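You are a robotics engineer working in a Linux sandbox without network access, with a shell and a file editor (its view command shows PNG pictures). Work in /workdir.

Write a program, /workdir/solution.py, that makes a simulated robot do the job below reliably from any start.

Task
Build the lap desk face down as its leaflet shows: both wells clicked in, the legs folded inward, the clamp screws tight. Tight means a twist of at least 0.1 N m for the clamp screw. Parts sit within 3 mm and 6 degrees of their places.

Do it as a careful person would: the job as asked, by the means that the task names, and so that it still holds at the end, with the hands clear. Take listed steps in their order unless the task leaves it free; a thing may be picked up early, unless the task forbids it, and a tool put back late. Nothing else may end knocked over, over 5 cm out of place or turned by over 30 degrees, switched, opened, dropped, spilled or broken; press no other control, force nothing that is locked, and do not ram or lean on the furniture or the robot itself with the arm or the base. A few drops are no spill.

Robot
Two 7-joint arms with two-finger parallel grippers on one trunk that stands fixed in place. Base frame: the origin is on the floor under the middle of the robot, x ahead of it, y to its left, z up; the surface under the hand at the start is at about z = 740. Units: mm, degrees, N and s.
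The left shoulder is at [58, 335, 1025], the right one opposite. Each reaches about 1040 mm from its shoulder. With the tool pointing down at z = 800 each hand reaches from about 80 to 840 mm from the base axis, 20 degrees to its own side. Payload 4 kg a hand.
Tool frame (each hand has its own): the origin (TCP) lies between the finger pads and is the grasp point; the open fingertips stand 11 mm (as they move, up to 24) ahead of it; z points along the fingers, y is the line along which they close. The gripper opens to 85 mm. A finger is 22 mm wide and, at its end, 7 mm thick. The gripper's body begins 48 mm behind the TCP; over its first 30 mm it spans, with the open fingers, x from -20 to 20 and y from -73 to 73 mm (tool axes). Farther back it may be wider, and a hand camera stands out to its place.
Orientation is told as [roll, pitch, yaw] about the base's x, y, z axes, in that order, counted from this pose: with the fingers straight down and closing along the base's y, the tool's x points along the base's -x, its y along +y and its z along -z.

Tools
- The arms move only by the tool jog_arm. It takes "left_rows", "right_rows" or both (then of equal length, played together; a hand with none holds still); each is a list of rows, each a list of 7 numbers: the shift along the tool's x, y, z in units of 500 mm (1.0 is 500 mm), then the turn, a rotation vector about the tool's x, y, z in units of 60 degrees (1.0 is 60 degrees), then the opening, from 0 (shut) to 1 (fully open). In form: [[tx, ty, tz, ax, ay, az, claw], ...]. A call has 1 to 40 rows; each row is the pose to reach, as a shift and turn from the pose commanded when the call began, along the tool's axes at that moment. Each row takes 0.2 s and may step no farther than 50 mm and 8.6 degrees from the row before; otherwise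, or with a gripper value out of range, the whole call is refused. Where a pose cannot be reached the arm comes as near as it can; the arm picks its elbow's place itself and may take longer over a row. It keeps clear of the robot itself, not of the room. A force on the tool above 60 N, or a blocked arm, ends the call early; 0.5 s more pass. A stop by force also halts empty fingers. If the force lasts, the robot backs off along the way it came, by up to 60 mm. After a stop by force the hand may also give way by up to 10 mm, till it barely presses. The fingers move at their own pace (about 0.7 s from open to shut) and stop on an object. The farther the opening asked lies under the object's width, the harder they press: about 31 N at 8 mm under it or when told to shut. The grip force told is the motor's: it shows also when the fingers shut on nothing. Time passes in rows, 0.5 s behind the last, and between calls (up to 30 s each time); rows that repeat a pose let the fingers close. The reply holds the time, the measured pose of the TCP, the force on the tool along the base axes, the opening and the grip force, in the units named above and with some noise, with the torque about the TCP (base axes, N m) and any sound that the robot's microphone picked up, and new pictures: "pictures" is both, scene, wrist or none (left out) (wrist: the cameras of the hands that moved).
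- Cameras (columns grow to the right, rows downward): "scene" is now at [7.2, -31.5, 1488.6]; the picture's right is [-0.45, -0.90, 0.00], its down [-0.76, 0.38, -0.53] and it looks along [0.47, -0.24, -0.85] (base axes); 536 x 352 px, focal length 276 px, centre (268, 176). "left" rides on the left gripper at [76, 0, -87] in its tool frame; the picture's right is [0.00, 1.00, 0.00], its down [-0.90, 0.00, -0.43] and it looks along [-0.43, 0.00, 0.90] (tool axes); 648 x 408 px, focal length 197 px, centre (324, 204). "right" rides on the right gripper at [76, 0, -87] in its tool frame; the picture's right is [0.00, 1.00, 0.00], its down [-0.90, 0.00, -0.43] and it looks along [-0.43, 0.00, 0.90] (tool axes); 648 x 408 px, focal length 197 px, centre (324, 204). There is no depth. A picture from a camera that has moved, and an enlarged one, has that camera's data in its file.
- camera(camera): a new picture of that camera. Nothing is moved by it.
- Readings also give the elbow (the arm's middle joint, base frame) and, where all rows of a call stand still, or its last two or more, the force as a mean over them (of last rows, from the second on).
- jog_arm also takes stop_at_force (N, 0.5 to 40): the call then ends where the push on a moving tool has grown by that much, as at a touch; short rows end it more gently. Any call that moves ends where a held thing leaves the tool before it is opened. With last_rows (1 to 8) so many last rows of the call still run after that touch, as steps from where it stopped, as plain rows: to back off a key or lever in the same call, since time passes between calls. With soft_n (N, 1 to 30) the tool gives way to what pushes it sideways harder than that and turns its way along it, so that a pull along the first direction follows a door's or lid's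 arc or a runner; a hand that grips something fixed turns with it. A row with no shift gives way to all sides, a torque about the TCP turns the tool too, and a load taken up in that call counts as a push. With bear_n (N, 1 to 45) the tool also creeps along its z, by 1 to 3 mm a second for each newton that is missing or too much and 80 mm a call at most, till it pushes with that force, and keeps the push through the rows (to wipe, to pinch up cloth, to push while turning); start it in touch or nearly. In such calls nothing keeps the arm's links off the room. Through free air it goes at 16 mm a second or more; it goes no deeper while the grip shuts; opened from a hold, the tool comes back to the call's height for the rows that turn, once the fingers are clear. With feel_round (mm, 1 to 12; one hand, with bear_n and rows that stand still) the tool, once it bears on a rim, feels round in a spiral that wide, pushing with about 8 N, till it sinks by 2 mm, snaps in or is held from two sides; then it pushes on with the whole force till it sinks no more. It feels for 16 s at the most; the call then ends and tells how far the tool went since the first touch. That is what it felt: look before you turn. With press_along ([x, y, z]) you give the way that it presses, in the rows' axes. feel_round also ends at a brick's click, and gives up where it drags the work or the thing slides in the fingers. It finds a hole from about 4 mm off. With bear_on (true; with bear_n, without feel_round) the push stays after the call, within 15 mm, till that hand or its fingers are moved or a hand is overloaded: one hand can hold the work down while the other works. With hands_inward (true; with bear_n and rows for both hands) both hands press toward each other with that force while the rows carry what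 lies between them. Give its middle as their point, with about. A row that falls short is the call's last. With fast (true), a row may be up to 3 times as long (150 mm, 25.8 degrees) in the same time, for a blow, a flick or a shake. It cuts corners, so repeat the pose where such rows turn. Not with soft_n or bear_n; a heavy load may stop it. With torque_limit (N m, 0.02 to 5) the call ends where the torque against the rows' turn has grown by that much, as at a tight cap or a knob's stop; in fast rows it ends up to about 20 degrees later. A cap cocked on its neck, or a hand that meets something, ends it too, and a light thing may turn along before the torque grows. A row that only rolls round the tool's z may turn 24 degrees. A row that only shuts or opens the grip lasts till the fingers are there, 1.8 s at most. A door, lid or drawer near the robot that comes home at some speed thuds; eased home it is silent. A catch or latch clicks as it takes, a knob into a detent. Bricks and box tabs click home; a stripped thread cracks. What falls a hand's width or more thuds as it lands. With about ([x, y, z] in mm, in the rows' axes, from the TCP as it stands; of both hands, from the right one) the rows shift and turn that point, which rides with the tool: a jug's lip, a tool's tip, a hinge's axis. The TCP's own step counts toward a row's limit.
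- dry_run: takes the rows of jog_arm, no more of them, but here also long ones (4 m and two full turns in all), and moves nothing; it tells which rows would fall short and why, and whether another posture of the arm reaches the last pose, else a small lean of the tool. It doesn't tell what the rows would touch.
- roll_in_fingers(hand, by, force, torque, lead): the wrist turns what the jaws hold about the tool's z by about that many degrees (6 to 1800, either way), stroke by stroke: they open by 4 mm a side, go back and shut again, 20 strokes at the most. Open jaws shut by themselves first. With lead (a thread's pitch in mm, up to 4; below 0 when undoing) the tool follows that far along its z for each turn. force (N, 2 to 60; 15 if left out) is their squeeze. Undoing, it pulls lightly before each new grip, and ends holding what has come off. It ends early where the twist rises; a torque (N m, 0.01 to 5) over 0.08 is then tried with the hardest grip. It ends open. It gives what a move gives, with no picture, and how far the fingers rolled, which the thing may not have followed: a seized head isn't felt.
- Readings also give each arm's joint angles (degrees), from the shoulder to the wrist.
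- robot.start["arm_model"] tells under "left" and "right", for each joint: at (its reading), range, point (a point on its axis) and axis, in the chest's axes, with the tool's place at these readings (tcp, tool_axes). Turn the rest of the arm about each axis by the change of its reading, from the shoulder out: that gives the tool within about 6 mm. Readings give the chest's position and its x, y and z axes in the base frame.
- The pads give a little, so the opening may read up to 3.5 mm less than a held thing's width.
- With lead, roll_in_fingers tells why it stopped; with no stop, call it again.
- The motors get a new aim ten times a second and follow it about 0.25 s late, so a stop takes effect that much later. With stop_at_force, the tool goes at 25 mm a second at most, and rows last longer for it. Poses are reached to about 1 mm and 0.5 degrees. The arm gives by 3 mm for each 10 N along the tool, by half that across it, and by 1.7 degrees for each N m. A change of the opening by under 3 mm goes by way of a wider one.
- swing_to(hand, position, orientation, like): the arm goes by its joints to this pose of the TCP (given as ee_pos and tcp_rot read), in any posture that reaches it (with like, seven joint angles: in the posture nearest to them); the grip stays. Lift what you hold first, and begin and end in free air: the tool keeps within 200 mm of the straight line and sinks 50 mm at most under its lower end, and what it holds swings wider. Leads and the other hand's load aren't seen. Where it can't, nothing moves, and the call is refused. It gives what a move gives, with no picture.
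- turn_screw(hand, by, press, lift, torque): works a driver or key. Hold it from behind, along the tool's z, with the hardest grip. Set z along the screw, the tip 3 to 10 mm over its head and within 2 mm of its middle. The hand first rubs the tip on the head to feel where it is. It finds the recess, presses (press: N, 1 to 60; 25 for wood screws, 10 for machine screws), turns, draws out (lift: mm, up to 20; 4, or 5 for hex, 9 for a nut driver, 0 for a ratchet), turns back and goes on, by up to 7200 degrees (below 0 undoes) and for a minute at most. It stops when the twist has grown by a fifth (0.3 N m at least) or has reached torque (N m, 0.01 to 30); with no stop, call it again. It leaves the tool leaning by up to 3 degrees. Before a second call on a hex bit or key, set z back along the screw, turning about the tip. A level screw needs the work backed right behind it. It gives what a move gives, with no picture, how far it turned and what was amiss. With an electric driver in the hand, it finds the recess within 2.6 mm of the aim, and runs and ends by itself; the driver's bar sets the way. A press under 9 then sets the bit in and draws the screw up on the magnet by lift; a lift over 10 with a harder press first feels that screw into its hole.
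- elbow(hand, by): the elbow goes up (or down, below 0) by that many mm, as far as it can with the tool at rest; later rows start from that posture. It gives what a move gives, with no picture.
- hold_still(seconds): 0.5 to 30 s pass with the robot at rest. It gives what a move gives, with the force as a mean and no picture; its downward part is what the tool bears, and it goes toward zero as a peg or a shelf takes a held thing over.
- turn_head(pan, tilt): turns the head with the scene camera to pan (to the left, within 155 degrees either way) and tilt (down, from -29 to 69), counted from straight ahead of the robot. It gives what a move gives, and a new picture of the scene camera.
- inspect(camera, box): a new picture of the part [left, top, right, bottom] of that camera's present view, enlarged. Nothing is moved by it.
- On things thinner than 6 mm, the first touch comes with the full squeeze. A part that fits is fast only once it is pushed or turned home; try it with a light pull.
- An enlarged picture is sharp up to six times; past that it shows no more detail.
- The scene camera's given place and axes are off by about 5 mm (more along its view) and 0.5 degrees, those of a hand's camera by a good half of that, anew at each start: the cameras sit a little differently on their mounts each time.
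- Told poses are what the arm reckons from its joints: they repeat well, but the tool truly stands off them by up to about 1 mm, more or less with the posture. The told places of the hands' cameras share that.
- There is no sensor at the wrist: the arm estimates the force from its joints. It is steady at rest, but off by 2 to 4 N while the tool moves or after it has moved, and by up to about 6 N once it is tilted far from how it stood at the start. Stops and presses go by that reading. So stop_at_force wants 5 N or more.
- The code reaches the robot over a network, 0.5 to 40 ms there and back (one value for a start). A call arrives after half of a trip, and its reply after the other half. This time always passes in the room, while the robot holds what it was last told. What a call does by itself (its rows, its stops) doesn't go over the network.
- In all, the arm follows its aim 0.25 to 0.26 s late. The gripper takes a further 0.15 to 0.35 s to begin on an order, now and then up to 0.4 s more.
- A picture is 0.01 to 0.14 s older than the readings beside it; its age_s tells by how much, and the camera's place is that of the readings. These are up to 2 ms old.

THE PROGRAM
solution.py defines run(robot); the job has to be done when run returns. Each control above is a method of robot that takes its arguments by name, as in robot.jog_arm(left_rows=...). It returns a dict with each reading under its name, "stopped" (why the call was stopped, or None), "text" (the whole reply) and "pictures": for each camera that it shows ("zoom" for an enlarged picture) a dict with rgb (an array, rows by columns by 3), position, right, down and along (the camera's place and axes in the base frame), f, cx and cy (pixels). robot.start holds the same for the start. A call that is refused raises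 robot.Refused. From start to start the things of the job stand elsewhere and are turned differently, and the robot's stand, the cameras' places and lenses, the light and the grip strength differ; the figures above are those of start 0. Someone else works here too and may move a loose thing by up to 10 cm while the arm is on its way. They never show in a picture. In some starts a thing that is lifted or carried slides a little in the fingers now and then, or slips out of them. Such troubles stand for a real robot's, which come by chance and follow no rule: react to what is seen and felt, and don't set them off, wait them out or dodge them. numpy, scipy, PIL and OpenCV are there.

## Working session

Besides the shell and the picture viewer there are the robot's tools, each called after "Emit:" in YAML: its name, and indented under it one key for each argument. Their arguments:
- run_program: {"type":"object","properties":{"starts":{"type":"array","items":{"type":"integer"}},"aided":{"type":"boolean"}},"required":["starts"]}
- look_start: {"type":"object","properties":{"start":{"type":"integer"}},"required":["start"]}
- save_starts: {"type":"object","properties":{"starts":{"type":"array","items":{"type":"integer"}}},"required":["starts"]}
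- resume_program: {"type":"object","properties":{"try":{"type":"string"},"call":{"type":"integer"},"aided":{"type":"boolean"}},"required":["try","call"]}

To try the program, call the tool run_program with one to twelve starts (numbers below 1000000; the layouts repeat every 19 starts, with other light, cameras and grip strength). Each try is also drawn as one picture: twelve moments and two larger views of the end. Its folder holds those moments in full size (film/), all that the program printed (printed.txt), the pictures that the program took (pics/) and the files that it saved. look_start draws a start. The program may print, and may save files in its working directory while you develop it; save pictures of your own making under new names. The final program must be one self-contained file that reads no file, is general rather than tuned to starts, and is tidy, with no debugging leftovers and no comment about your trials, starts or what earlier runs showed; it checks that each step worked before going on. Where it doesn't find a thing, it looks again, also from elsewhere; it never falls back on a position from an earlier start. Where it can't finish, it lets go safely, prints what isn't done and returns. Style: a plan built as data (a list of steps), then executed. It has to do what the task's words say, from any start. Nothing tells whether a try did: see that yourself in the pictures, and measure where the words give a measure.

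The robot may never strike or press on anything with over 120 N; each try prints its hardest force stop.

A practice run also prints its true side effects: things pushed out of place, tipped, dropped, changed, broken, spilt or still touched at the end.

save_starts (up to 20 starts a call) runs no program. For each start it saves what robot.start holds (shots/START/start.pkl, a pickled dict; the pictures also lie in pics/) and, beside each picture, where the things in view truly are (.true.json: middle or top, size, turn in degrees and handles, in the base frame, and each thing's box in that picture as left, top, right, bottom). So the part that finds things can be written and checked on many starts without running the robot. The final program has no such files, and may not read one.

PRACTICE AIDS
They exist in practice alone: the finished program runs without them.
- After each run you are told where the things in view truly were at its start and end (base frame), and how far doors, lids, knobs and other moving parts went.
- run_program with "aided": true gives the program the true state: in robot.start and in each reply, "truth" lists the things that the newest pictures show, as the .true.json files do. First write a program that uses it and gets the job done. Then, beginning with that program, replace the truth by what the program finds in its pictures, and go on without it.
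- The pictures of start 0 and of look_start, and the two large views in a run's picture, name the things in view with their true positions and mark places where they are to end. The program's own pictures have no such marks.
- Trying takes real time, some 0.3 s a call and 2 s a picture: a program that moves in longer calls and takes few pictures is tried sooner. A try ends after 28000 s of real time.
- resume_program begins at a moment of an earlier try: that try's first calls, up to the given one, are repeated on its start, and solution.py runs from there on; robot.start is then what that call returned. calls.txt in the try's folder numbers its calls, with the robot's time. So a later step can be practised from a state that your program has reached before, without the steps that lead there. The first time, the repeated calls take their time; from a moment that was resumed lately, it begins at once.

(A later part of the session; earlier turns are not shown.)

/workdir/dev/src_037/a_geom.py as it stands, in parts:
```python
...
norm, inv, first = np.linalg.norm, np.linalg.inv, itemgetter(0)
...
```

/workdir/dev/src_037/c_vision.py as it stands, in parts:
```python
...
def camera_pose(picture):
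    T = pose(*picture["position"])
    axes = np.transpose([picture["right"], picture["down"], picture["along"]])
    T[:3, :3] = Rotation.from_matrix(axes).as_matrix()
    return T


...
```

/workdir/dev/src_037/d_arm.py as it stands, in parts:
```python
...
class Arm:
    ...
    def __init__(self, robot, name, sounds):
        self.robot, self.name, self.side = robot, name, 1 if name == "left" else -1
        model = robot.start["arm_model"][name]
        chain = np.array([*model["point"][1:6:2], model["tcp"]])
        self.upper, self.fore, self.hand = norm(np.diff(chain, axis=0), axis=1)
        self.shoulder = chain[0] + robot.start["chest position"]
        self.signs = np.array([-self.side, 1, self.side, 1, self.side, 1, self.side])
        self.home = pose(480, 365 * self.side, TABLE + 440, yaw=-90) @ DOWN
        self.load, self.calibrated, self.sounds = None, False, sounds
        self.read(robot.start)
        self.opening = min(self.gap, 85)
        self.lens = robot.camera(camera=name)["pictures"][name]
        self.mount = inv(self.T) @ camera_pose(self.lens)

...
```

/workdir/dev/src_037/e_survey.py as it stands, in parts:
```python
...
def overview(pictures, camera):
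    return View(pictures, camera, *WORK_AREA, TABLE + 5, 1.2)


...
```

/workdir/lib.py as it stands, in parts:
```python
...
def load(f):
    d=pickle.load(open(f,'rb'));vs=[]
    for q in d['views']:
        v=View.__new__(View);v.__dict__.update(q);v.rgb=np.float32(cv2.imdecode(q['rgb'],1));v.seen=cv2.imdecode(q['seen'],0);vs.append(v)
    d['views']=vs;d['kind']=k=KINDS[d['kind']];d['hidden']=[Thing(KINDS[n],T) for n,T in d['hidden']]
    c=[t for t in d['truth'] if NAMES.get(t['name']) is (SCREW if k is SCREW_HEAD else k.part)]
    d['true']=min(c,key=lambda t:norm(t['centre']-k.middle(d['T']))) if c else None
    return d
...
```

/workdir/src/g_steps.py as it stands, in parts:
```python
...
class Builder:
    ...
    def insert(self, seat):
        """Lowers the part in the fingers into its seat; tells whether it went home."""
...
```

Emit:
run_program:
  starts: [100,101,102,103,104,105,106,107,108,109,110,111]
  aided: false

```text
start 100: the program ran to its end; ended at 1262 s after 713 calls; force stops 0; side effects: none; picture: runs/038_start100/film.png
truly, at the start (base frame, mm): desk board middle [356.0, -44.0, 755.0], turned -90.0 degrees; folding leg middle [323.0, -337.0, 745.0], turned -106.0 degrees; folding leg middle [605.0, -357.0, 745.0], turned -80.0 degrees; leg clamp middle [410.0, 186.0, 744.0], turned -119.0 degrees; leg clamp middle [517.0, -13.0, 744.0], turned -178.0 degrees; leg clamp middle [679.0, 167.0, 744.0], turned 172.0 degrees; leg clamp middle [498.0, 52.0, 744.0], turned -106.0 degrees; clamp screw middle [614.0, -143.0, 751.0], turned -45.0 degrees; clamp screw middle [494.0, -146.0, 751.0], turned -49.0 degrees; clamp screw middle [521.0, 142.0, 751.0], turned 162.0 degrees; clamp screw middle [593.0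, -58.0, 751.0], turned -30.0 degrees; pen well middle [548.0, -192.0, 753.0], turned 96.0 degrees; crayon well middle [665.0, -196.0, 752.0], turned 12.0 degrees; bangle middle [525.0, 300.0, 747.0], turned 130.0 degrees; bangle middle [620.0, 300.0, 747.0], turned -173.0 degrees; screw holder middle [570.0, 50.0, 746.0], turned -90.0 degrees
truly, at the end (base frame, mm): desk board middle [349.0, -44.0, 755.0], turned -90.0 degrees; folding leg middle [350.0, 36.0, 757.0], turned -91.0 degrees; folding leg middle [349.0, -125.0, 757.0], turned 90.0 degrees; leg clamp middle [297.0, 95.0, 767.0], turned 89.0 degrees; leg clamp middle [296.0, -184.0, 767.0], turned 88.0 degrees; leg clamp middle [400.0, -185.0, 767.0], turned 90.0 degrees; leg clamp middle [402.0, 95.0, 767.0], turned 88.0 degrees; clamp screw middle [296.0, -197.0, 765.0], turned -163.0 degrees; clamp screw middle [400.0, -197.0, 765.0], turned -167.0 degrees; clamp screw middle [298.0, 109.0, 765.0], turned 46.0 degrees; clamp screw middle [402.0, 108.0, 765.0], turned -148.0 degrees; pen well middle [348.0, -122.0, 757.0], turned 2.0 degrees; crayon well middle [349.0, 34.0, 756.0], turned -90.0 degrees; bangle middle [520.0, 395.0, 747.0], turned -150.0 degrees; bangle middle [525.0, 300.0, 747.0], turned 130.0 degrees
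fit pen well: the pen well is not where it was

start 101: the program ran to its end; ended at 1221 s after 712 calls; force stops 0; side effects: none; picture: runs/038_start101/film.png
truly, at the start (base frame, mm): desk board middle [385.0, -98.0, 755.0], turned -94.0 degrees; folding leg middle [357.0, -420.0, 745.0], turned 2.0 degrees; folding leg middle [644.0, -388.0, 745.0], turned 100.0 degrees; leg clamp middle [759.0, 62.0, 744.0], turned -5.0 degrees; leg clamp middle [560.0, 40.0, 744.0], turned 29.0 degrees; leg clamp middle [638.0, 126.0, 744.0], turned -36.0 degrees; leg clamp middle [549.0, -115.0, 744.0], turned -109.0 degrees; clamp screw middle [463.0, 107.0, 751.0], turned 155.0 degrees; clamp screw middle [377.0, -296.0, 751.0], turned 0.0 degrees; clamp screw middle [644.0, -146.0, 751.0], turned -88.0 degrees; clamp screw middle [636.0, -102.0, 751.0], turned -124.0 degrees; pen well middle [570.0, -207.0, 753.0], turned 100.0 degrees; crayon well middle [477.0, -447.0, 752.0], turned 165.0 degrees; screw holder middle [620.0, 0.0, 746.0], turned -90.0 degrees; bangle middle [575.0, 250.0, 747.0], turned 130.0 degrees; lap desk leaflet middle [886.0, -259.0, 873.0], turned -82.0 degrees
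truly, at the end (base frame, mm): desk board middle [383.0, -98.0, 755.0], turned -95.0 degrees; folding leg middle [377.0, -178.0, 757.0], turned 85.0 degrees; folding leg middle [390.0, -19.0, 757.0], turned -95.0 degrees; leg clamp middle [423.0, -242.0, 767.0], turned -94.0 degrees; leg clamp middle [447.0, 37.0, 767.0], turned -95.0 degrees; leg clamp middle [344.0, 45.0, 767.0], turned 85.0 degrees; leg clamp middle [319.0, -233.0, 767.0], turned 83.0 degrees; clamp screw middle [345.0, 58.0, 765.0], turned 36.0 degrees; clamp screw middle [422.0, -255.0, 765.0], turned -117.0 degrees; pen well middle [376.0, -176.0, 757.0], turned 6.0 degrees; crayon well middle [390.0, -21.0, 756.0], turned -95.0 degrees; bangle middle [570.0, 345.0, 747.0], turned -150.0 degrees

start 102: the program ran to its end; ended at 1253 s after 717 calls; force stops 0; side effects: none; picture: runs/038_start102/film.png
truly, at the start (base frame, mm): desk board middle [344.0, -26.0, 755.0], turned -91.0 degrees; folding leg middle [334.0, -359.0, 745.0], turned -162.0 degrees; folding leg middle [549.0, -385.0, 745.0], turned -45.0 degrees; leg clamp middle [517.0, 91.0, 744.0], turned 9.0 degrees; leg clamp middle [512.0, -13.0, 744.0], turned 132.0 degrees; leg clamp middle [644.0, 176.0, 744.0], turned 2.0 degrees; leg clamp middle [587.0, -211.0, 744.0], turned -19.0 degrees; clamp screw middle [467.0, 235.0, 751.0], turned -81.0 degrees; clamp screw middle [647.0, -136.0, 751.0], turned -36.0 degrees; clamp screw middle [530.0, 187.0, 751.0], turned -162.0 degrees; clamp screw middle [493.0, 32.0, 751.0], turned -52.0 degrees; pen well middle [510.0, -230.0, 753.0], turned -81.0 degrees; crayon well middle [541.0, -124.0, 752.0], turned -89.0 degrees; bangle middle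 [525.0, 300.0, 747.0], turned 130.0 degrees; bangle middle [620.0, 300.0, 747.0], turned -173.0 degrees; screw holder middle [570.0, 50.0, 746.0], turned -90.0 degrees
truly, at the end (base frame, mm): desk board middle [338.0, -28.0, 755.0], turned -92.0 degrees; folding leg middle [341.0, 52.0, 757.0], turned -92.0 degrees; folding leg middle [336.0, -108.0, 757.0], turned 88.0 degrees; leg clamp middle [290.0, 114.0, 767.0], turned 88.0 degrees; leg clamp middle [282.0, -165.0, 767.0], turned -93.0 degrees; leg clamp middle [394.0, 111.0, 767.0], turned -92.0 degrees; leg clamp middle [386.0, -169.0, 767.0], turned -91.0 degrees; clamp screw middle [291.0, 127.0, 765.0], turned 164.0 degrees; clamp screw middle [281.0, -178.0, 765.0], turned -156.0 degrees; clamp screw middle [395.0, 123.0, 765.0], turned 83.0 degrees; clamp screw middle [385.0, -182.0, 765.0], turned 8.0 degrees; pen well middle [336.0, -106.0, 757.0], turned -173.0 degrees; crayon well middle [341.0, 50.0, 756.0], turned 88.0 degrees; bangle middle [520.0, 395.0, 747.0], turned -150.0 degrees; bangle middle [525.0, 300.0, 747.0], turned 130.0 degrees

start 103: the program ran to its end; ended at 1328 s after 722 calls; force stops 0; side effects: none; picture: runs/038_start103/film.png
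truly, at the start (base frame, mm): desk board middle [350.0, -74.0, 755.0], turned -93.0 degrees; folding leg middle [335.0, -352.0, 745.0], turned -102.0 degrees; folding leg middle [547.0, -404.0, 745.0], turned -85.0 degrees; leg clamp middle [560.0, 167.0, 744.0], turned 56.0 degrees; leg clamp middle [648.0, -141.0, 744.0], turned -104.0 degrees; leg clamp middle [567.0, -48.0, 744.0], turned 28.0 degrees; leg clamp middle [507.0, 77.0, 744.0], turned 123.0 degrees; clamp screw middle [399.0, 226.0, 751.0], turned -33.0 degrees; clamp screw middle [644.0, 156.0, 751.0], turned -63.0 degrees; clamp screw middle [580.0, -184.0, 751.0], turned 111.0 degrees; clamp screw middle [464.0, 213.0, 751.0], turned -84.0 degrees; pen well middle [563.0, -250.0, 753.0], turned -39.0 degrees; crayon well middle [561.0, -120.0, 752.0], turned -79.0 degrees; screw holder middle [570.0, 50.0, 746.0], turned -90.0 degrees; assembly screwdriver middle [646.0, 26.0, 755.0], turned -91.0 degrees; bangle middle [525.0, 300.0, 747.0], turned 130.0 degrees
truly, at the end (base frame, mm): desk board middle [350.0, -73.0, 755.0], turned -95.0 degrees; folding leg middle [344.0, -153.0, 757.0], turned 85.0 degrees; folding leg middle [357.0, 7.0, 757.0], turned -95.0 degrees; leg clamp middle [310.0, 71.0, 767.0], turned -95.0 degrees; leg clamp middle [390.0, -217.0, 767.0], turned -94.0 degrees; leg clamp middle [287.0, -208.0, 767.0], turned -95.0 degrees; leg clamp middle [413.0, 62.0, 767.0], turned -96.0 degrees; clamp screw middle [286.0, -221.0, 765.0], turned -178.0 degrees; clamp screw middle [389.0, -229.0, 765.0], turned -3.0 degrees; pen well middle [344.0, -151.0, 757.0], turned -133.0 degrees; crayon well middle [357.0, 5.0, 756.0], turned 85.0 degrees; bangle middle [520.0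, 395.0, 747.0], turned -150.0 degrees; bangle middle [525.0, 300.0, 747.0], turned 130.0 degrees

start 104: the program ran to its end; ended at 1418 s after 747 calls; force stops 0; side effects: none; picture: runs/038_start104/film.png
truly, at the start (base frame, mm): desk board middle [387.0, -99.0, 755.0], turned -91.0 degrees; folding leg middle [360.0, -364.0, 745.0], turned -86.0 degrees; folding leg middle [567.0, -431.0, 745.0], turned -83.0 degrees; leg clamp middle [698.0, 134.0, 744.0], turned -161.0 degrees; leg clamp middle [632.0, -208.0, 744.0], turned 9.0 degrees; leg clamp middle [508.0, 135.0, 744.0], turned -56.0 degrees; leg clamp middle [770.0, -147.0, 744.0], turned 163.0 degrees; clamp screw middle [529.0, -75.0, 751.0], turned -89.0 degrees; clamp screw middle [574.0, 181.0, 751.0], turned 86.0 degrees; clamp screw middle [528.0, 33.0, 751.0], turned 25.0 degrees; clamp screw middle [572.0, -56.0, 751.0], turned 17.0 degrees; pen well middle [605.0, -287.0, 753.0], turned 127.0 degrees; crayon well middle [588.0, -128.0, 752.0], turned 25.0 degrees; bangle middle [575.0, 250.0, 747.0], turned 130.0 degrees; screw holder middle [620.0, 0.0, 746.0], turned -90.0 degrees; bangle middle [670.0, 250.0, 747.0], turned -173.0 degrees
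truly, at the end (base frame, mm): desk board middle [390.0, -97.0, 755.0], turned -91.0 degrees; folding leg middle [391.0, -17.0, 757.0], turned -90.0 degrees; folding leg middle [388.0, -177.0, 757.0], turned 89.0 degrees; leg clamp middle [443.0, 42.0, 767.0], turned 89.0 degrees; leg clamp middle [336.0, -236.0, 767.0], turned -92.0 degrees; leg clamp middle [339.0, 44.0, 767.0], turned 90.0 degrees; leg clamp middle [440.0, -238.0, 767.0], turned 88.0 degrees; clamp screw middle [440.0, -251.0, 765.0], turned 92.0 degrees; clamp screw middle [336.0, -249.0, 765.0], turned -87.0 degrees; pen well middle [389.0, -175.0, 757.0], turned 37.0 degrees; crayon well middle [390.0, -19.0, 756.0], turned -91.0 degrees; bangle middle [570.0, 345.0, 747.0], turned -150.0 degrees

start 105: the program ran to its end; ended at 1352 s after 739 calls; force stops 0; side effects: none; picture: runs/038_start105/film.png
truly, at the start (base frame, mm): desk board middle [341.0, -81.0, 755.0], turned -87.0 degrees; folding leg middle [334.0, -364.0, 745.0], turned 105.0 degrees; folding leg middle [567.0, -397.0, 745.0], turned 92.0 degrees; leg clamp middle [514.0, -10.0, 744.0], turned 172.0 degrees; leg clamp middle [566.0, 204.0, 744.0], turned 137.0 degrees; leg clamp middle [495.0, 57.0, 744.0], turned -57.0 degrees; leg clamp middle [524.0, -132.0, 744.0], turned 96.0 degrees; clamp screw middle [449.0, 194.0, 751.0], turned -36.0 degrees; clamp screw middle [483.0, 120.0, 751.0], turned -122.0 degrees; clamp screw middle [355.0, 176.0, 751.0], turned -64.0 degrees; clamp screw middle [523.0, 110.0, 751.0], turned 162.0 degrees; pen well middle [533.0, -255.0, 753.0], turned 24.0 degrees; crayon well middle [620.0, -163.0, 752.0], turned -103.0 degrees; screw holder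 middle [570.0, 50.0, 746.0], turned -90.0 degrees; bangle middle [525.0, 300.0, 747.0], turned 130.0 degrees; bangle middle [620.0, 300.0, 747.0], turned -173.0 degrees
truly, at the end (base frame, mm): desk board middle [348.0, -77.0, 755.0], turned -90.0 degrees; folding leg middle [347.0, 3.0, 757.0], turned -90.0 degrees; folding leg middle [348.0, -157.0, 757.0], turned 90.0 degrees; leg clamp middle [400.0, -217.0, 767.0], turned -89.0 degrees; leg clamp middle [296.0, 63.0, 767.0], turned -90.0 degrees; leg clamp middle [400.0, 62.0, 767.0], turned 91.0 degrees; leg clamp middle [296.0, -216.0, 767.0], turned 90.0 degrees; clamp screw middle [400.0, 76.0, 765.0], turned -142.0 degrees; clamp screw middle [400.0, -230.0, 765.0], turned 132.0 degrees; clamp screw middle [296.0, 76.0, 765.0], turned -170.0 degrees; clamp screw middle [296.0, -229.0, 765.0], turned 116.0 degrees; pen well middle [348.0, -155.0, 757.0], turned -65.0 degrees; crayon well middle [348.0, 1.0, 756.0], turned 90.0 degrees; bangle middle [520.0, 395.0, 747.0], turned -150.0 degrees; bangle middle [525.0, 300.0, 747.0], turned 130.0 degrees

start 106: the program ran to its end; ended at 1292 s after 721 calls; force stops 0; side effects: none; picture: runs/038_start106/film.png
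truly, at the start (base frame, mm): desk board middle [407.0, -133.0, 755.0], turned -87.0 degrees; folding leg middle [369.0, -411.0, 745.0], turned -95.0 degrees; folding leg middle [590.0, -421.0, 745.0], turned -63.0 degrees; leg clamp middle [450.0, 102.0, 744.0], turned -166.0 degrees; leg clamp middle [667.0, -262.0, 744.0], turned 107.0 degrees; leg clamp middle [657.0, -103.0, 744.0], turned -159.0 degrees; leg clamp middle [597.0, -111.0, 744.0], turned 173.0 degrees; clamp screw middle [641.0, 102.0, 751.0], turned 128.0 degrees; clamp screw middle [552.0, -77.0, 751.0], turned -149.0 degrees; clamp screw middle [579.0, 133.0, 751.0], turned -155.0 degrees; clamp screw middle [513.0, 149.0, 751.0], turned -172.0 degrees; pen well middle [586.0, -262.0, 753.0], turned -138.0 degrees; crayon well middle [619.0, -165.0, 752.0], turned -96.0 degrees; bangle middle [575.0, 250.0, 747.0], turned 130.0 degrees; bangle middle [570.0, 345.0, 747.0], turned -150.0 degrees; screw holder middle [620.0, 0.0, 746.0], turned -90.0 degrees
truly, at the end (base frame, mm): desk board middle [407.0, -131.0, 755.0], turned -89.0 degrees; folding leg middle [406.0, -51.0, 757.0], turned -89.0 degrees; folding leg middle [408.0, -212.0, 757.0], turned 91.0 degrees; leg clamp middle [457.0, 9.0, 767.0], turned 91.0 degrees; leg clamp middle [357.0, -272.0, 767.0], turned 89.0 degrees; leg clamp middle [353.0, 7.0, 767.0], turned 90.0 degrees; leg clamp middle [461.0, -270.0, 767.0], turned 89.0 degrees; clamp screw middle [357.0, -285.0, 765.0], turned 97.0 degrees; pen well middle [408.0, -209.0, 757.0], turned 133.0 degrees; crayon well middle [406.0, -53.0, 756.0], turned 91.0 degrees; bangle middle [570.0, 345.0, 747.0], turned -150.0 degrees
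fit clamp 4: the fingers did not get the clamp

start 107: the program ran to its end; ended at 1341 s after 728 calls; force stops 0; side effects: none; picture: runs/038_start107/film.png
truly, at the start (base frame, mm): desk board middle [345.0, -69.0, 755.0], turned -87.0 degrees; folding leg middle [322.0, -355.0, 745.0], turned -84.0 degrees; folding leg middle [542.0, -359.0, 745.0], turned -104.0 degrees; leg clamp middle [411.0, 146.0, 744.0], turned -162.0 degrees; leg clamp middle [649.0, -190.0, 744.0], turned 87.0 degrees; leg clamp middle [512.0, -39.0, 744.0], turned -35.0 degrees; leg clamp middle [520.0, -107.0, 744.0], turned -46.0 degrees; clamp screw middle [598.0, -53.0, 751.0], turned -99.0 degrees; clamp screw middle [455.0, 203.0, 751.0], turned 41.0 degrees; clamp screw middle [489.0, 139.0, 751.0], turned 64.0 degrees; clamp screw middle [498.0, 78.0, 751.0], turned -88.0 degrees; pen well middle [520.0, -205.0, 753.0], turned 111.0 degrees; crayon well middle [604.0, -127.0, 752.0], turned -84.0 degrees; screw holder middle [570.0, 50.0, 746.0], turned -90.0 degrees; bangle middle [525.0, 300.0, 747.0], turned 130.0 degrees; bangle middle [620.0, 300.0, 747.0], turned -173.0 degrees
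truly, at the end (base frame, mm): desk board middle [343.0, -69.0, 755.0], turned -87.0 degrees; folding leg middle [347.0, -149.0, 757.0], turned 93.0 degrees; folding leg middle [339.0, 11.0, 757.0], turned -87.0 degrees; leg clamp middle [388.0, 73.0, 767.0], turned 91.0 degrees; leg clamp middle [297.0, -211.0, 767.0], turned -87.0 degrees; leg clamp middle [284.0, 68.0, 767.0], turned 91.0 degrees; leg clamp middle [401.0, -206.0, 767.0], turned 93.0 degrees; clamp screw middle [298.0, -224.0, 765.0], turned 137.0 degrees; clamp screw middle [284.0, 81.0, 765.0], turned -44.0 degrees; clamp screw middle [402.0, -219.0, 765.0], turned 164.0 degrees; pen well middle [346.0, -147.0, 757.0], turned 25.0 degrees; crayon well middle [339.0, 9.0, 756.0], turned 93.0 degrees; bangle middle [520.0, 395.0, 747.0], turned -150.0 degrees; bangle middle [525.0, 300.0, 747.0], turned 130.0 degrees

start 108: the program ran to its end; ended at 1232 s after 705 calls; force stops 0; side effects: none; picture: runs/038_start108/film.png
truly, at the start (base frame, mm): desk board middle [339.0, -55.0, 755.0], turned -90.0 degrees; folding leg middle [318.0, -370.0, 745.0], turned -101.0 degrees; folding leg middle [517.0, -372.0, 745.0], turned 173.0 degrees; leg clamp middle [503.0, -22.0, 744.0], turned 15.0 degrees; leg clamp middle [531.0, -156.0, 744.0], turned -167.0 degrees; leg clamp middle [396.0, 234.0, 744.0], turned 36.0 degrees; leg clamp middle [456.0, 205.0, 744.0], turned 58.0 degrees; clamp screw middle [502.0, 31.0, 751.0], turned 142.0 degrees; clamp screw middle [385.0, 191.0, 751.0], turned -164.0 degrees; clamp screw middle [548.0, -67.0, 751.0], turned -81.0 degrees; clamp screw middle [626.0, -285.0, 751.0], turned 88.0 degrees; pen well middle [532.0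, -226.0, 753.0], turned 90.0 degrees; crayon well middle [627.0, -170.0, 752.0], turned -44.0 degrees; bangle middle [525.0, 300.0, 747.0], turned 130.0 degrees; bangle middle [620.0, 300.0, 747.0], turned -173.0 degrees; bangle middle [520.0, 395.0, 747.0], turned -150.0 degrees
truly, at the end (base frame, mm): desk board middle [339.0, -55.0, 755.0], turned -91.0 degrees; folding leg middle [338.0, -135.0, 757.0], turned 89.0 degrees; folding leg middle [342.0, 25.0, 757.0], turned -91.0 degrees; leg clamp middle [284.0, -193.0, 767.0], turned -93.0 degrees; leg clamp middle [388.0, -196.0, 767.0], turned 86.0 degrees; leg clamp middle [291.0, 86.0, 767.0], turned -92.0 degrees; leg clamp middle [395.0, 84.0, 767.0], turned -91.0 degrees; clamp screw middle [283.0, -206.0, 765.0], turned 161.0 degrees; clamp screw middle [387.0, -209.0, 765.0], turned -28.0 degrees; pen well middle [337.0, -133.0, 757.0], turned -2.0 degrees; crayon well middle [341.0, 23.0, 756.0], turned 89.0 degrees; bangle middle [520.0, 395.0, 747.0], turned -150.0 degrees; bangle middle [525.0, 300.0, 747.0], turned 130.0 degrees

start 109: the program ran to its end; ended at 1454 s after 776 calls; force stops 0; side effects: none; picture: runs/038_start109/film.png
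truly, at the start (base frame, mm): desk board middle [445.0, 45.0, 755.0], turned -86.0 degrees; folding leg middle [400.0, -348.0, 745.0], turned -91.0 degrees; folding leg middle [608.0, -345.0, 745.0], turned -100.0 degrees; leg clamp middle [602.0, 164.0, 744.0], turned 178.0 degrees; leg clamp middle [508.0, -187.0, 744.0], turned 158.0 degrees; leg clamp middle [446.0, -195.0, 744.0], turned -99.0 degrees; leg clamp middle [587.0, -226.0, 744.0], turned -111.0 degrees; clamp screw middle [591.0, 127.0, 751.0], turned 39.0 degrees; clamp screw middle [618.0, -167.0, 751.0], turned -17.0 degrees; clamp screw middle [683.0, 140.0, 751.0], turned -57.0 degrees; clamp screw middle [652.0, -172.0, 751.0], turned 167.0 degrees; pen well middle [643.0, -91.0, 753.0], turned -112.0 degrees; crayon well middle [740.0, -178.0, 752.0], turned 155.0 degrees; bangle middle [625.0, 300.0, 747.0], turned 130.0 degrees; bangle middle [620.0, 395.0, 747.0], turned -150.0 degrees; bangle middle [720.0, 300.0, 747.0], turned -173.0 degrees
truly, at the end (base frame, mm): desk board middle [446.0, 48.0, 755.0], turned -88.0 degrees; folding leg middle [443.0, 128.0, 757.0], turned -88.0 degrees; folding leg middle [450.0, -32.0, 757.0], turned 92.0 degrees; leg clamp middle [492.0, 190.0, 767.0], turned 92.0 degrees; leg clamp middle [388.0, 186.0, 767.0], turned -89.0 degrees; leg clamp middle [504.0, -90.0, 767.0], turned -90.0 degrees; leg clamp middle [400.0, -95.0, 767.0], turned 90.0 degrees; clamp screw middle [492.0, 202.0, 765.0], turned -66.0 degrees; clamp screw middle [388.0, 198.0, 765.0], turned -163.0 degrees; clamp screw middle [400.0, -107.0, 765.0], turned 59.0 degrees; pen well middle [449.0, -30.0, 757.0], turned 160.0 degrees; crayon well middle [443.0, 126.0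, 756.0], turned -88.0 degrees
fit clamp 4: the clamp is not where it was

start 110: the program ran to its end; ended at 1276 s after 733 calls; force stops 0; side effects: none; picture: runs/038_start110/film.png
truly, at the start (base frame, mm): desk board middle [452.0, -131.0, 755.0], turned -90.0 degrees; folding leg middle [476.0, -392.0, 745.0], turned -89.0 degrees; folding leg middle [702.0, -397.0, 745.0], turned -105.0 degrees; leg clamp middle [460.0, 106.0, 744.0], turned 100.0 degrees; leg clamp middle [662.0, 130.0, 744.0], turned -44.0 degrees; leg clamp middle [807.0, 66.0, 744.0], turned 95.0 degrees; leg clamp middle [664.0, -110.0, 744.0], turned -4.0 degrees; clamp screw middle [588.0, -105.0, 751.0], turned 91.0 degrees; clamp screw middle [506.0, 173.0, 751.0], turned 154.0 degrees; pen well middle [640.0, -251.0, 753.0], turned -153.0 degrees; crayon well middle [663.0, -168.0, 752.0], turned -93.0 degrees; bangle middle [625.0, 250.0, 747.0], turned 130.0 degrees; screw holder middle [670.0, 0.0, 746.0], turned -90.0 degrees; bangle middle [620.0, 345.0, 747.0], turned -150.0 degrees; assembly screwdriver middle [728.0, -26.0, 755.0], turned -89.0 degrees; bangle middle [720.0, 250.0, 747.0], turned -173.0 degrees
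truly, at the end (base frame, mm): desk board middle [449.0, -130.0, 755.0], turned -92.0 degrees; folding leg middle [447.0, -210.0, 757.0], turned 88.0 degrees; folding leg middle [451.0, -50.0, 757.0], turned -92.0 degrees; leg clamp middle [505.0, 8.0, 767.0], turned -92.0 degrees; leg clamp middle [402.0, 11.0, 767.0], turned 89.0 degrees; leg clamp middle [393.0, -268.0, 767.0], turned -94.0 degrees; leg clamp middle [497.0, -272.0, 767.0], turned -93.0 degrees; clamp screw middle [392.0, -281.0, 765.0], turned 45.0 degrees; pen well middle [446.0, -208.0, 757.0], turned 114.0 degrees; crayon well middle [452.0, -52.0, 756.0], turned 88.0 degrees

start 111: the program ran to its end; ended at 1199 s after 710 calls; force stops 0; side effects: none; picture: runs/038_start111/film.png
truly, at the start (base frame, mm): desk board middle [403.0, 3.0, 755.0], turned 92.0 degrees; folding leg middle [369.0, -372.0, 745.0], turned 20.0 degrees; folding leg middle [592.0, -368.0, 745.0], turned 12.0 degrees; leg clamp middle [580.0, -70.0, 744.0], turned 59.0 degrees; leg clamp middle [655.0, 200.0, 744.0], turned -175.0 degrees; leg clamp middle [492.0, -223.0, 744.0], turned -61.0 degrees; leg clamp middle [565.0, 67.0, 744.0], turned -178.0 degrees; clamp screw middle [555.0, -191.0, 751.0], turned 123.0 degrees; clamp screw middle [638.0, 162.0, 751.0], turned -146.0 degrees; clamp screw middle [715.0, -129.0, 751.0], turned 133.0 degrees; clamp screw middle [574.0, 16.0, 751.0], turned 74.0 degrees; pen well middle [637.0, -192.0, 753.0], turned 170.0 degrees; crayon well middle [378.0, -209.0, 752.0], turned 91.0 degrees; bangle middle [575.0, 300.0, 747.0], turned 130.0 degrees; screw holder middle [620.0, 50.0, 746.0], turned -90.0 degrees; bangle middle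 [570.0, 395.0, 747.0], turned -150.0 degrees
truly, at the end (base frame, mm): desk board middle [401.0, 4.0, 755.0], turned 90.0 degrees; folding leg middle [400.0, -76.0, 757.0], turned 90.0 degrees; folding leg middle [400.0, 84.0, 757.0], turned -90.0 degrees; leg clamp middle [453.0, -136.0, 767.0], turned 90.0 degrees; leg clamp middle [451.0, 145.0, 767.0], turned -90.0 degrees; leg clamp middle [349.0, -137.0, 767.0], turned -92.0 degrees; leg clamp middle [347.0, 144.0, 767.0], turned -90.0 degrees; clamp screw middle [349.0, -149.0, 765.0], turned -169.0 degrees; clamp screw middle [452.0, 157.0, 765.0], turned -79.0 degrees; clamp screw middle [453.0, -149.0, 765.0], turned -161.0 degrees; clamp screw middle [348.0, 156.0, 765.0], turned 142.0 degrees; pen well middle [400.0, 82.0, 757.0], turned -100.0 degrees; crayon well middle [401.0, -74.0, 756.0], turned 90.0 degrees; bangle middle [570.0, 395.0, 747.0], turned -150.0 degrees; bangle middle [575.0, 300.0, 747.0], turned 130.0 degrees
```

```bash
cd /workdir && cp -r src dev/src_038 && cp solution.py dev/solution_038.py; ls runs/038_start110 runs/038_start110/film; ls runs/038_start110/pics | tail -8; ls runs/038_start110/pics | wc -l; tail -15 runs/038_start110/calls.txt | cut -c1-220; df -h . | tail -1
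```

```text
runs/038_start110:
calls.txt
film
film.png
pics
printed.txt
solution.py

runs/038_start110/film:
00_0s.png
01_54s.png
02_104s.png
03_142s.png
04_203s.png
05_307s.png
06_423s.png
07_584s.png
08_802s.png
09_938s.png
10_1097s.png
11_1276s.png
767_right.json
767_right.png
768_zoom.json
768_zoom.png
774_right.json
774_right.png
775_zoom.json
775_zoom.png
314
719 1219.7 s jog_arm
720 1221.9 s jog_arm
721 1221.9 s camera
722 1222.0 s inspect
723 1223.3 s jog_arm
724 1231.6 s jog_arm
725 1240.0 s jog_arm
726 1248.3 s jog_arm
727 1256.6 s jog_arm
728 1264.9 s jog_arm
729 1266.2 s jog_arm
730 1267.6 s jog_arm
731 1268.5 s jog_arm
732 1274.8 s swing_to
733 1275.9 s jog_arm
/dev/vda        252G  7.8G   74G  10% /
```

View /workdir/runs/038_start110/film.png

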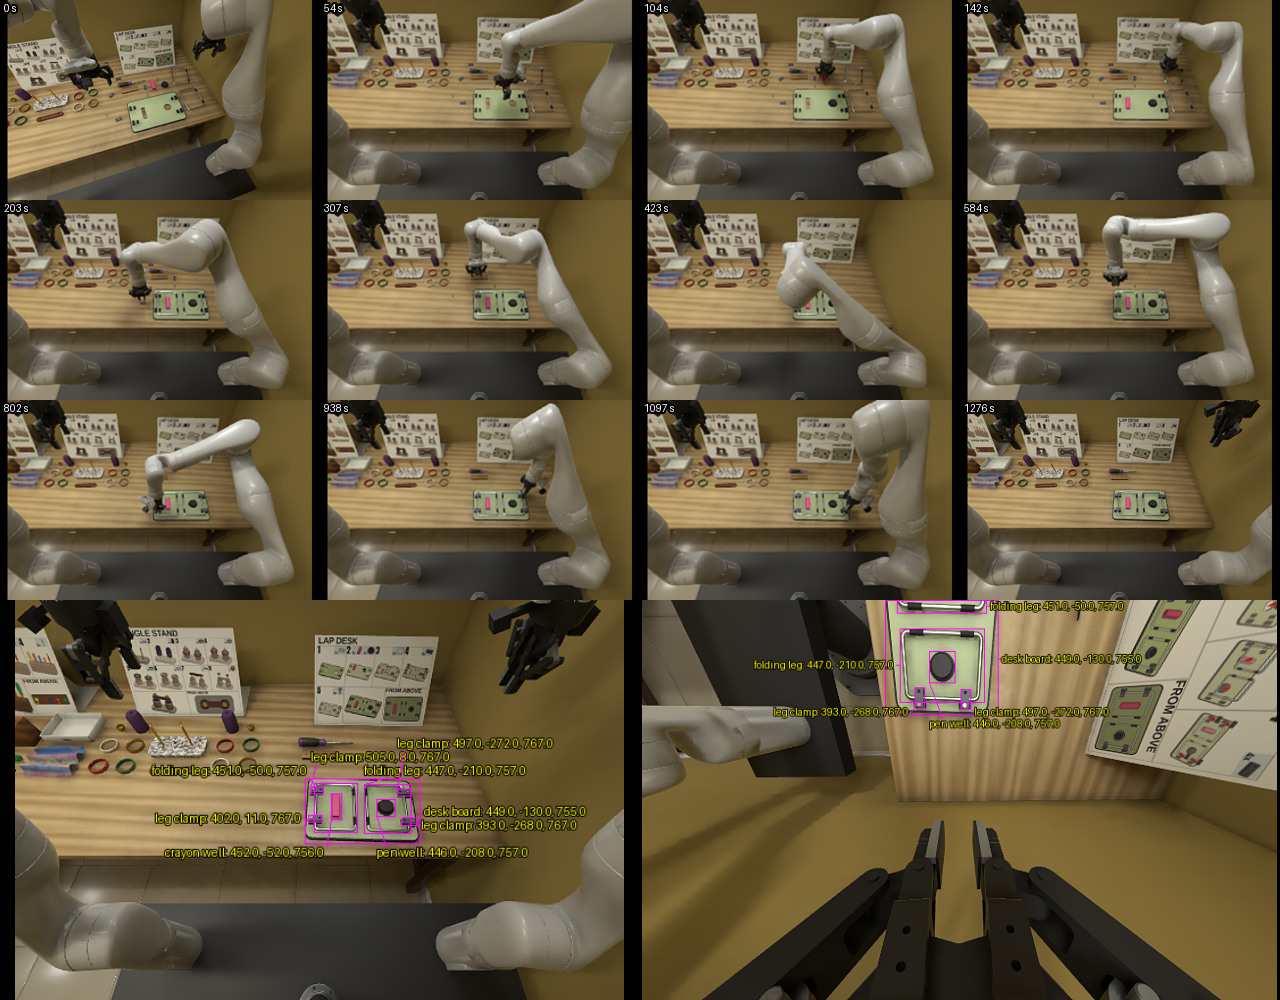

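```bash
cd /workdir && cat > ends.py <<'E'
"""ends.py RUN: last close-up of each screw while it was tightened"""
import sys, glob, json, cv2, numpy as np
rows=[]
for d in sorted(glob.glob(f'runs/{sys.argv[1]}_start*'), key=lambda d:int(d.split('start')[1])):
    fs=sorted(glob.glob(d+'/pics/*_zoom.json'), key=lambda f:int(f.split('/')[-1].split('_')[0]))
    groups=[]
    for f in fs:
        j=json.load(open(f)); p=np.array(j.get('position') or j['camera']['position'])
        if p[2]>920: continue
        if groups and np.linalg.norm(p-groups[-1][-1][1])<8: groups[-1].append((f,p))
        else: groups.append([(f,p)])
    g=[g for g in groups if len(g)>=4]
    ims=[]
    for x in g[:4]:
        im=cv2.imread(x[-1][0][:-4]+'png'); h,w=im.shape[:2]
        im=cv2.resize(im[:, (w-h)//2:(w+h)//2],(160,160),interpolation=cv2.INTER_AREA)
        im=np.uint8((im/255)**.7*255); cv2.putText(im,f"{d.split('start')[1]} n{len(x)}",(2,12),0,.45,(0,255,255)); ims.append(im)
    print(d,[len(x) for x in g])
    rows.append(np.hstack(ims+[np.zeros((160,160,3),np.uint8)]*(4-len(ims))))
if len(rows)%2: rows.append(rows[0]*0)
cv2.imwrite('v/ends.png',np.vstack([np.hstack(rows[i:i+2]) for i in range(0,len(rows),2)]))
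E
cat runs/038_start110/pics/775_zoom.json | head -c 600; echo; python3 ends.py 038
```

```text
{"position": [468.3, -281.9, 882.5], "right": [-0.0088, -1.0, 0.0007], "down": [-0.9025, 0.0083, 0.4305], "along": [-0.4304, 0.0031, -0.9026], "f": 1184.2, "cx": 342.0, "cy": 12.0, "age_s": 0.031}
runs/038_start100 [7, 6, 8, 7]
runs/038_start101 [7, 7, 9, 9]
runs/038_start102 [7, 7, 7, 11]
runs/038_start103 [7, 7, 10, 9]
runs/038_start104 [9, 9, 7, 9]
runs/038_start105 [9, 7, 11, 11]
runs/038_start106 [6, 7, 9, 7]
runs/038_start107 [9, 7, 9, 9]
runs/038_start108 [7, 9, 7, 9]
runs/038_start109 [7, 8, 10, 10]
runs/038_start110 [7, 10, 11, 9]
runs/038_start111 [9, 9, 7, 7]
```

View /workdir/v/ends.png

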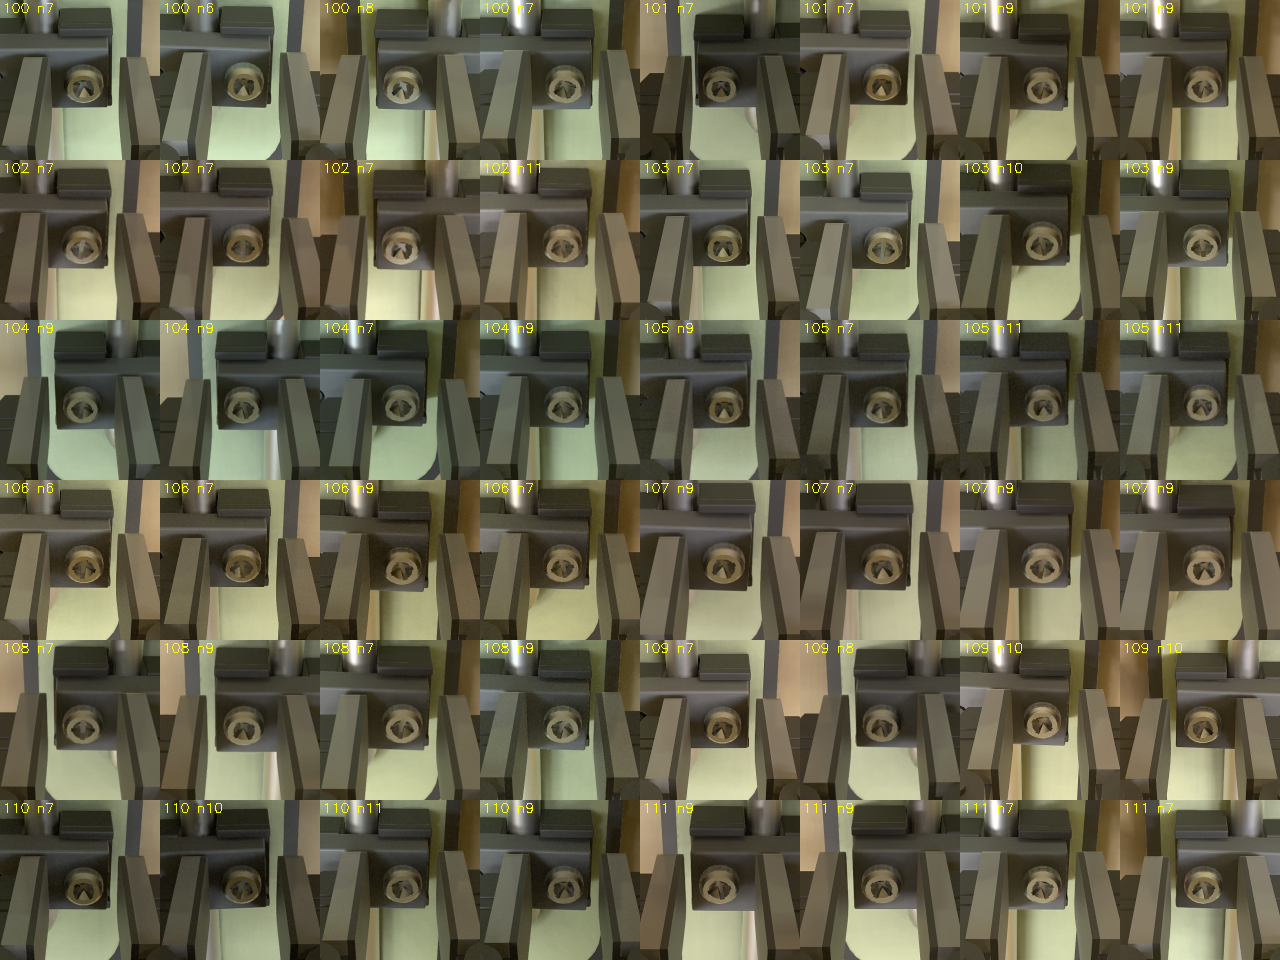

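```bash
cd /workdir && cat st2.py | head -60; cat runs/038_start106/printed.txt | cut -c1-200; python3 - <<'E'
import glob, json, numpy as np
for s in (100,106,109):
    d=f'runs/038_start{s}'
    fs=sorted(glob.glob(d+'/pics/*.json'), key=lambda f:int(f.split('/')[-1].split('_')[0]))
    idx=[i for i,f in enumerate(fs) if 'scene' in f]
    print(s,[fs[i].split('/')[-1] for i in idx])
    i=idx[-1]
    for f in fs[i-2:i+10]:
        j=json.load(open(f)); print('  ',f.split('/')[-1], j['position'], j['f'])
E
```

```text
import re,sys,glob,numpy as np
np.set_printoptions(precision=1,suppress=True,linewidth=220)
def nums(s): return np.array([float(x) for x in re.findall(r'-?\d+\.?\d*',s)])
for d in sorted(glob.glob(f'runs/{sys.argv[1]}_*')):
    L=open(d+'/log.txt').read().split('\n'); tot=[];ys=None;cmd=0;g=0
    for i,l in enumerate(L):
        m=re.search(r'SEE (\d+) (see_load|see_loose|check_seat) (.*) s(\S+) mid\[(.*?)\] ypr\[(.*?)\] d\[(.*?)\] ?(.*)',l)
        if m:
            dd=nums(m[7]);a=nums(m[6]);t=nums(m[8])
            lim={'see_load':3,'see_loose':7,'check_seat':1.3}[m[2]]
            last=m[2]!='see_load' or ' load [' in L[i+1]
            if last and not (m[3]=='LYING' and m[2]=='see_loose') and (np.linalg.norm(dd)>lim or abs(a[1:]).max()>3 or float(m[4])<.5 or (len(t)>4 and t[4]>2)): print(d[9:],m[1],m[2],m[3],m[4],nums(m[5]),a,dd,m[8])
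        if '== tighten' in l: ys=None;tot.append([0,0]);cmd=0
        m=re.search(r'x\[0.0, 0.0, 0.0, -?0.0, -?0.0, (\S+), 0.0\].* g\S+/(\S+)',l)
        if m and tot: cmd+=float(m[1]);g=float(m[2])
        m=re.search(r'see_screw.*ypr\[(.*?)\].*TRUE \[.*\] y(\S+)',l)
        if m:
            y=float(m[2])-nums(m[1])[0]
            if ys is not None:
                k=(ys-y-cmd+300)%360-300; tot[-1][0]+=cmd+k; tot[-1][1]=g
            ys=y;cmd=0
    print(d[5:],'turns',' '.join(f'{a:.0f}@{g:.0f}' for a,g in tot))
fit clamp 4: the fingers did not get the clamp
100 ['000_scene.json', '008_scene.json', '035_scene.json']
   026_right.json [388.0, -115.3, 967.0] 197.4
   031_zoom.json [621.2, -171.5, 908.2] 774.3
   035_scene.json [14.8, 0.0, 1488.7] 277.1
   036_zoom.json [14.8, 0.0, 1488.7] 1024.3
   037_zoom.json [14.8, 0.0, 1488.7] 1016.0
   038_zoom.json [14.8, 0.0, 1488.7] 1017.3
   039_zoom.json [14.8, 0.0, 1488.7] 1016.0
   040_zoom.json [14.8, 0.0, 1488.7] 1017.3
   041_zoom.json [14.8, 0.0, 1488.7] 1016.0
   045_zoom.json [636.4, -219.4, 908.7] 774.3
   054_zoom.json [375.6, -194.9, 910.7] 573.5
   055_right.json [375.6, -194.9, 910.7] 197.4
106 ['000_scene.json', '010_scene.json', '204_scene.json']
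   190_zoom.json [541.3, -266.1, 910.1] 1184.2
   195_zoom.json [740.2, -239.1, 898.8] 1184.2
   204_scene.json [14.7, -0.1, 1488.6] 257.4
   205_zoom.json [14.7, -0.1, 1488.6] 1014.6
   206_zoom.json [14.7, -0.1, 1488.6] 1014.6
   207_zoom.json [14.7, -0.1, 1488.6] 1018.2
   208_zoom.json [14.7, -0.1, 1488.6] 1018.2
   209_zoom.json [14.7, -0.1, 1488.6] 1014.6
   210_zoom.json [14.7, -0.1, 1488.6] 1014.6
   213_zoom.json [678.5, -158.0, 898.5] 1184.2
   221_zoom.json [438.5, -270.4, 921.4] 994.1
   222_right.json [438.6, -270.4, 921.5] 197.4
109 ['000_scene.json', '010_scene.json', '202_scene.json']
   194_zoom.json [582.6, -86.6, 910.5] 1184.2
   198_zoom.json [659.9, -252.4, 898.9] 1184.2
   202_scene.json [14.9, 0.0, 1488.8] 246.6
   203_zoom.json [14.9, 0.0, 1488.8] 1009.4
   204_zoom.json [14.9, 0.0, 1488.8] 1009.4
   205_zoom.json [14.9, 0.0, 1488.8] 1009.4
   206_zoom.json [14.9, 0.0, 1488.8] 1009.4
   207_zoom.json [14.9, 0.0, 1488.8] 1009.4
   208_zoom.json [14.9, 0.0, 1488.8] 1009.4
   211_zoom.json [576.2, -198.5, 898.5] 1184.2
   219_zoom.json [326.5, -102.6, 920.7] 1019.3
   220_right.json [326.5, -102.6, 920.7] 197.4
```

```bash
cd /workdir && cat > retry.py <<'E'
"""retry.py RUN_startN ...: for each re-survey: first overview, new overview, last close look before it"""
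import sys, glob, json, cv2, numpy as np
sys.path.insert(0,'dev'); import solution_038 as S
def load(f):
    j=json.load(open(f)); j['rgb']=cv2.imread(f[:-4]+'png')[...,::-1]; return j
rows=[]
for a in sys.argv[1:]:
    fs=sorted(glob.glob(f'runs/{a}/pics/*.json'), key=lambda f:int(f.split('/')[-1].split('_')[0]))
    idx=[i for i,f in enumerate(fs) if 'scene' in f][1:]
    def ov(i):
        v=S.overview([load(f) for f in fs[i+1:i+7]], S.camera_pose(load(fs[i])))
        return cv2.resize(np.uint8((v.rgb/255)**.7*255).transpose(1,0,2)[::-1,::-1,::-1],(520,358),interpolation=cv2.INTER_AREA)
    for p,i in zip(idx,idx[1:]):
        z=cv2.resize(np.uint8((cv2.imread(fs[i-1][:-4]+'png')/255)**.7*255),(300,189),interpolation=cv2.INTER_AREA)
        r=np.hstack([ov(p),ov(i),np.pad(z,((0,169),(0,0),(0,0)))]); cv2.putText(r,a+' '+fs[i-1].split('/')[-1],(1045,215),0,.5,(0,255,255)); rows.append(r)
cv2.imwrite('v/retry.png',np.vstack(rows))
E
python3 retry.py 038_start100 038_start106 038_start109
```

```text
(no output)
```

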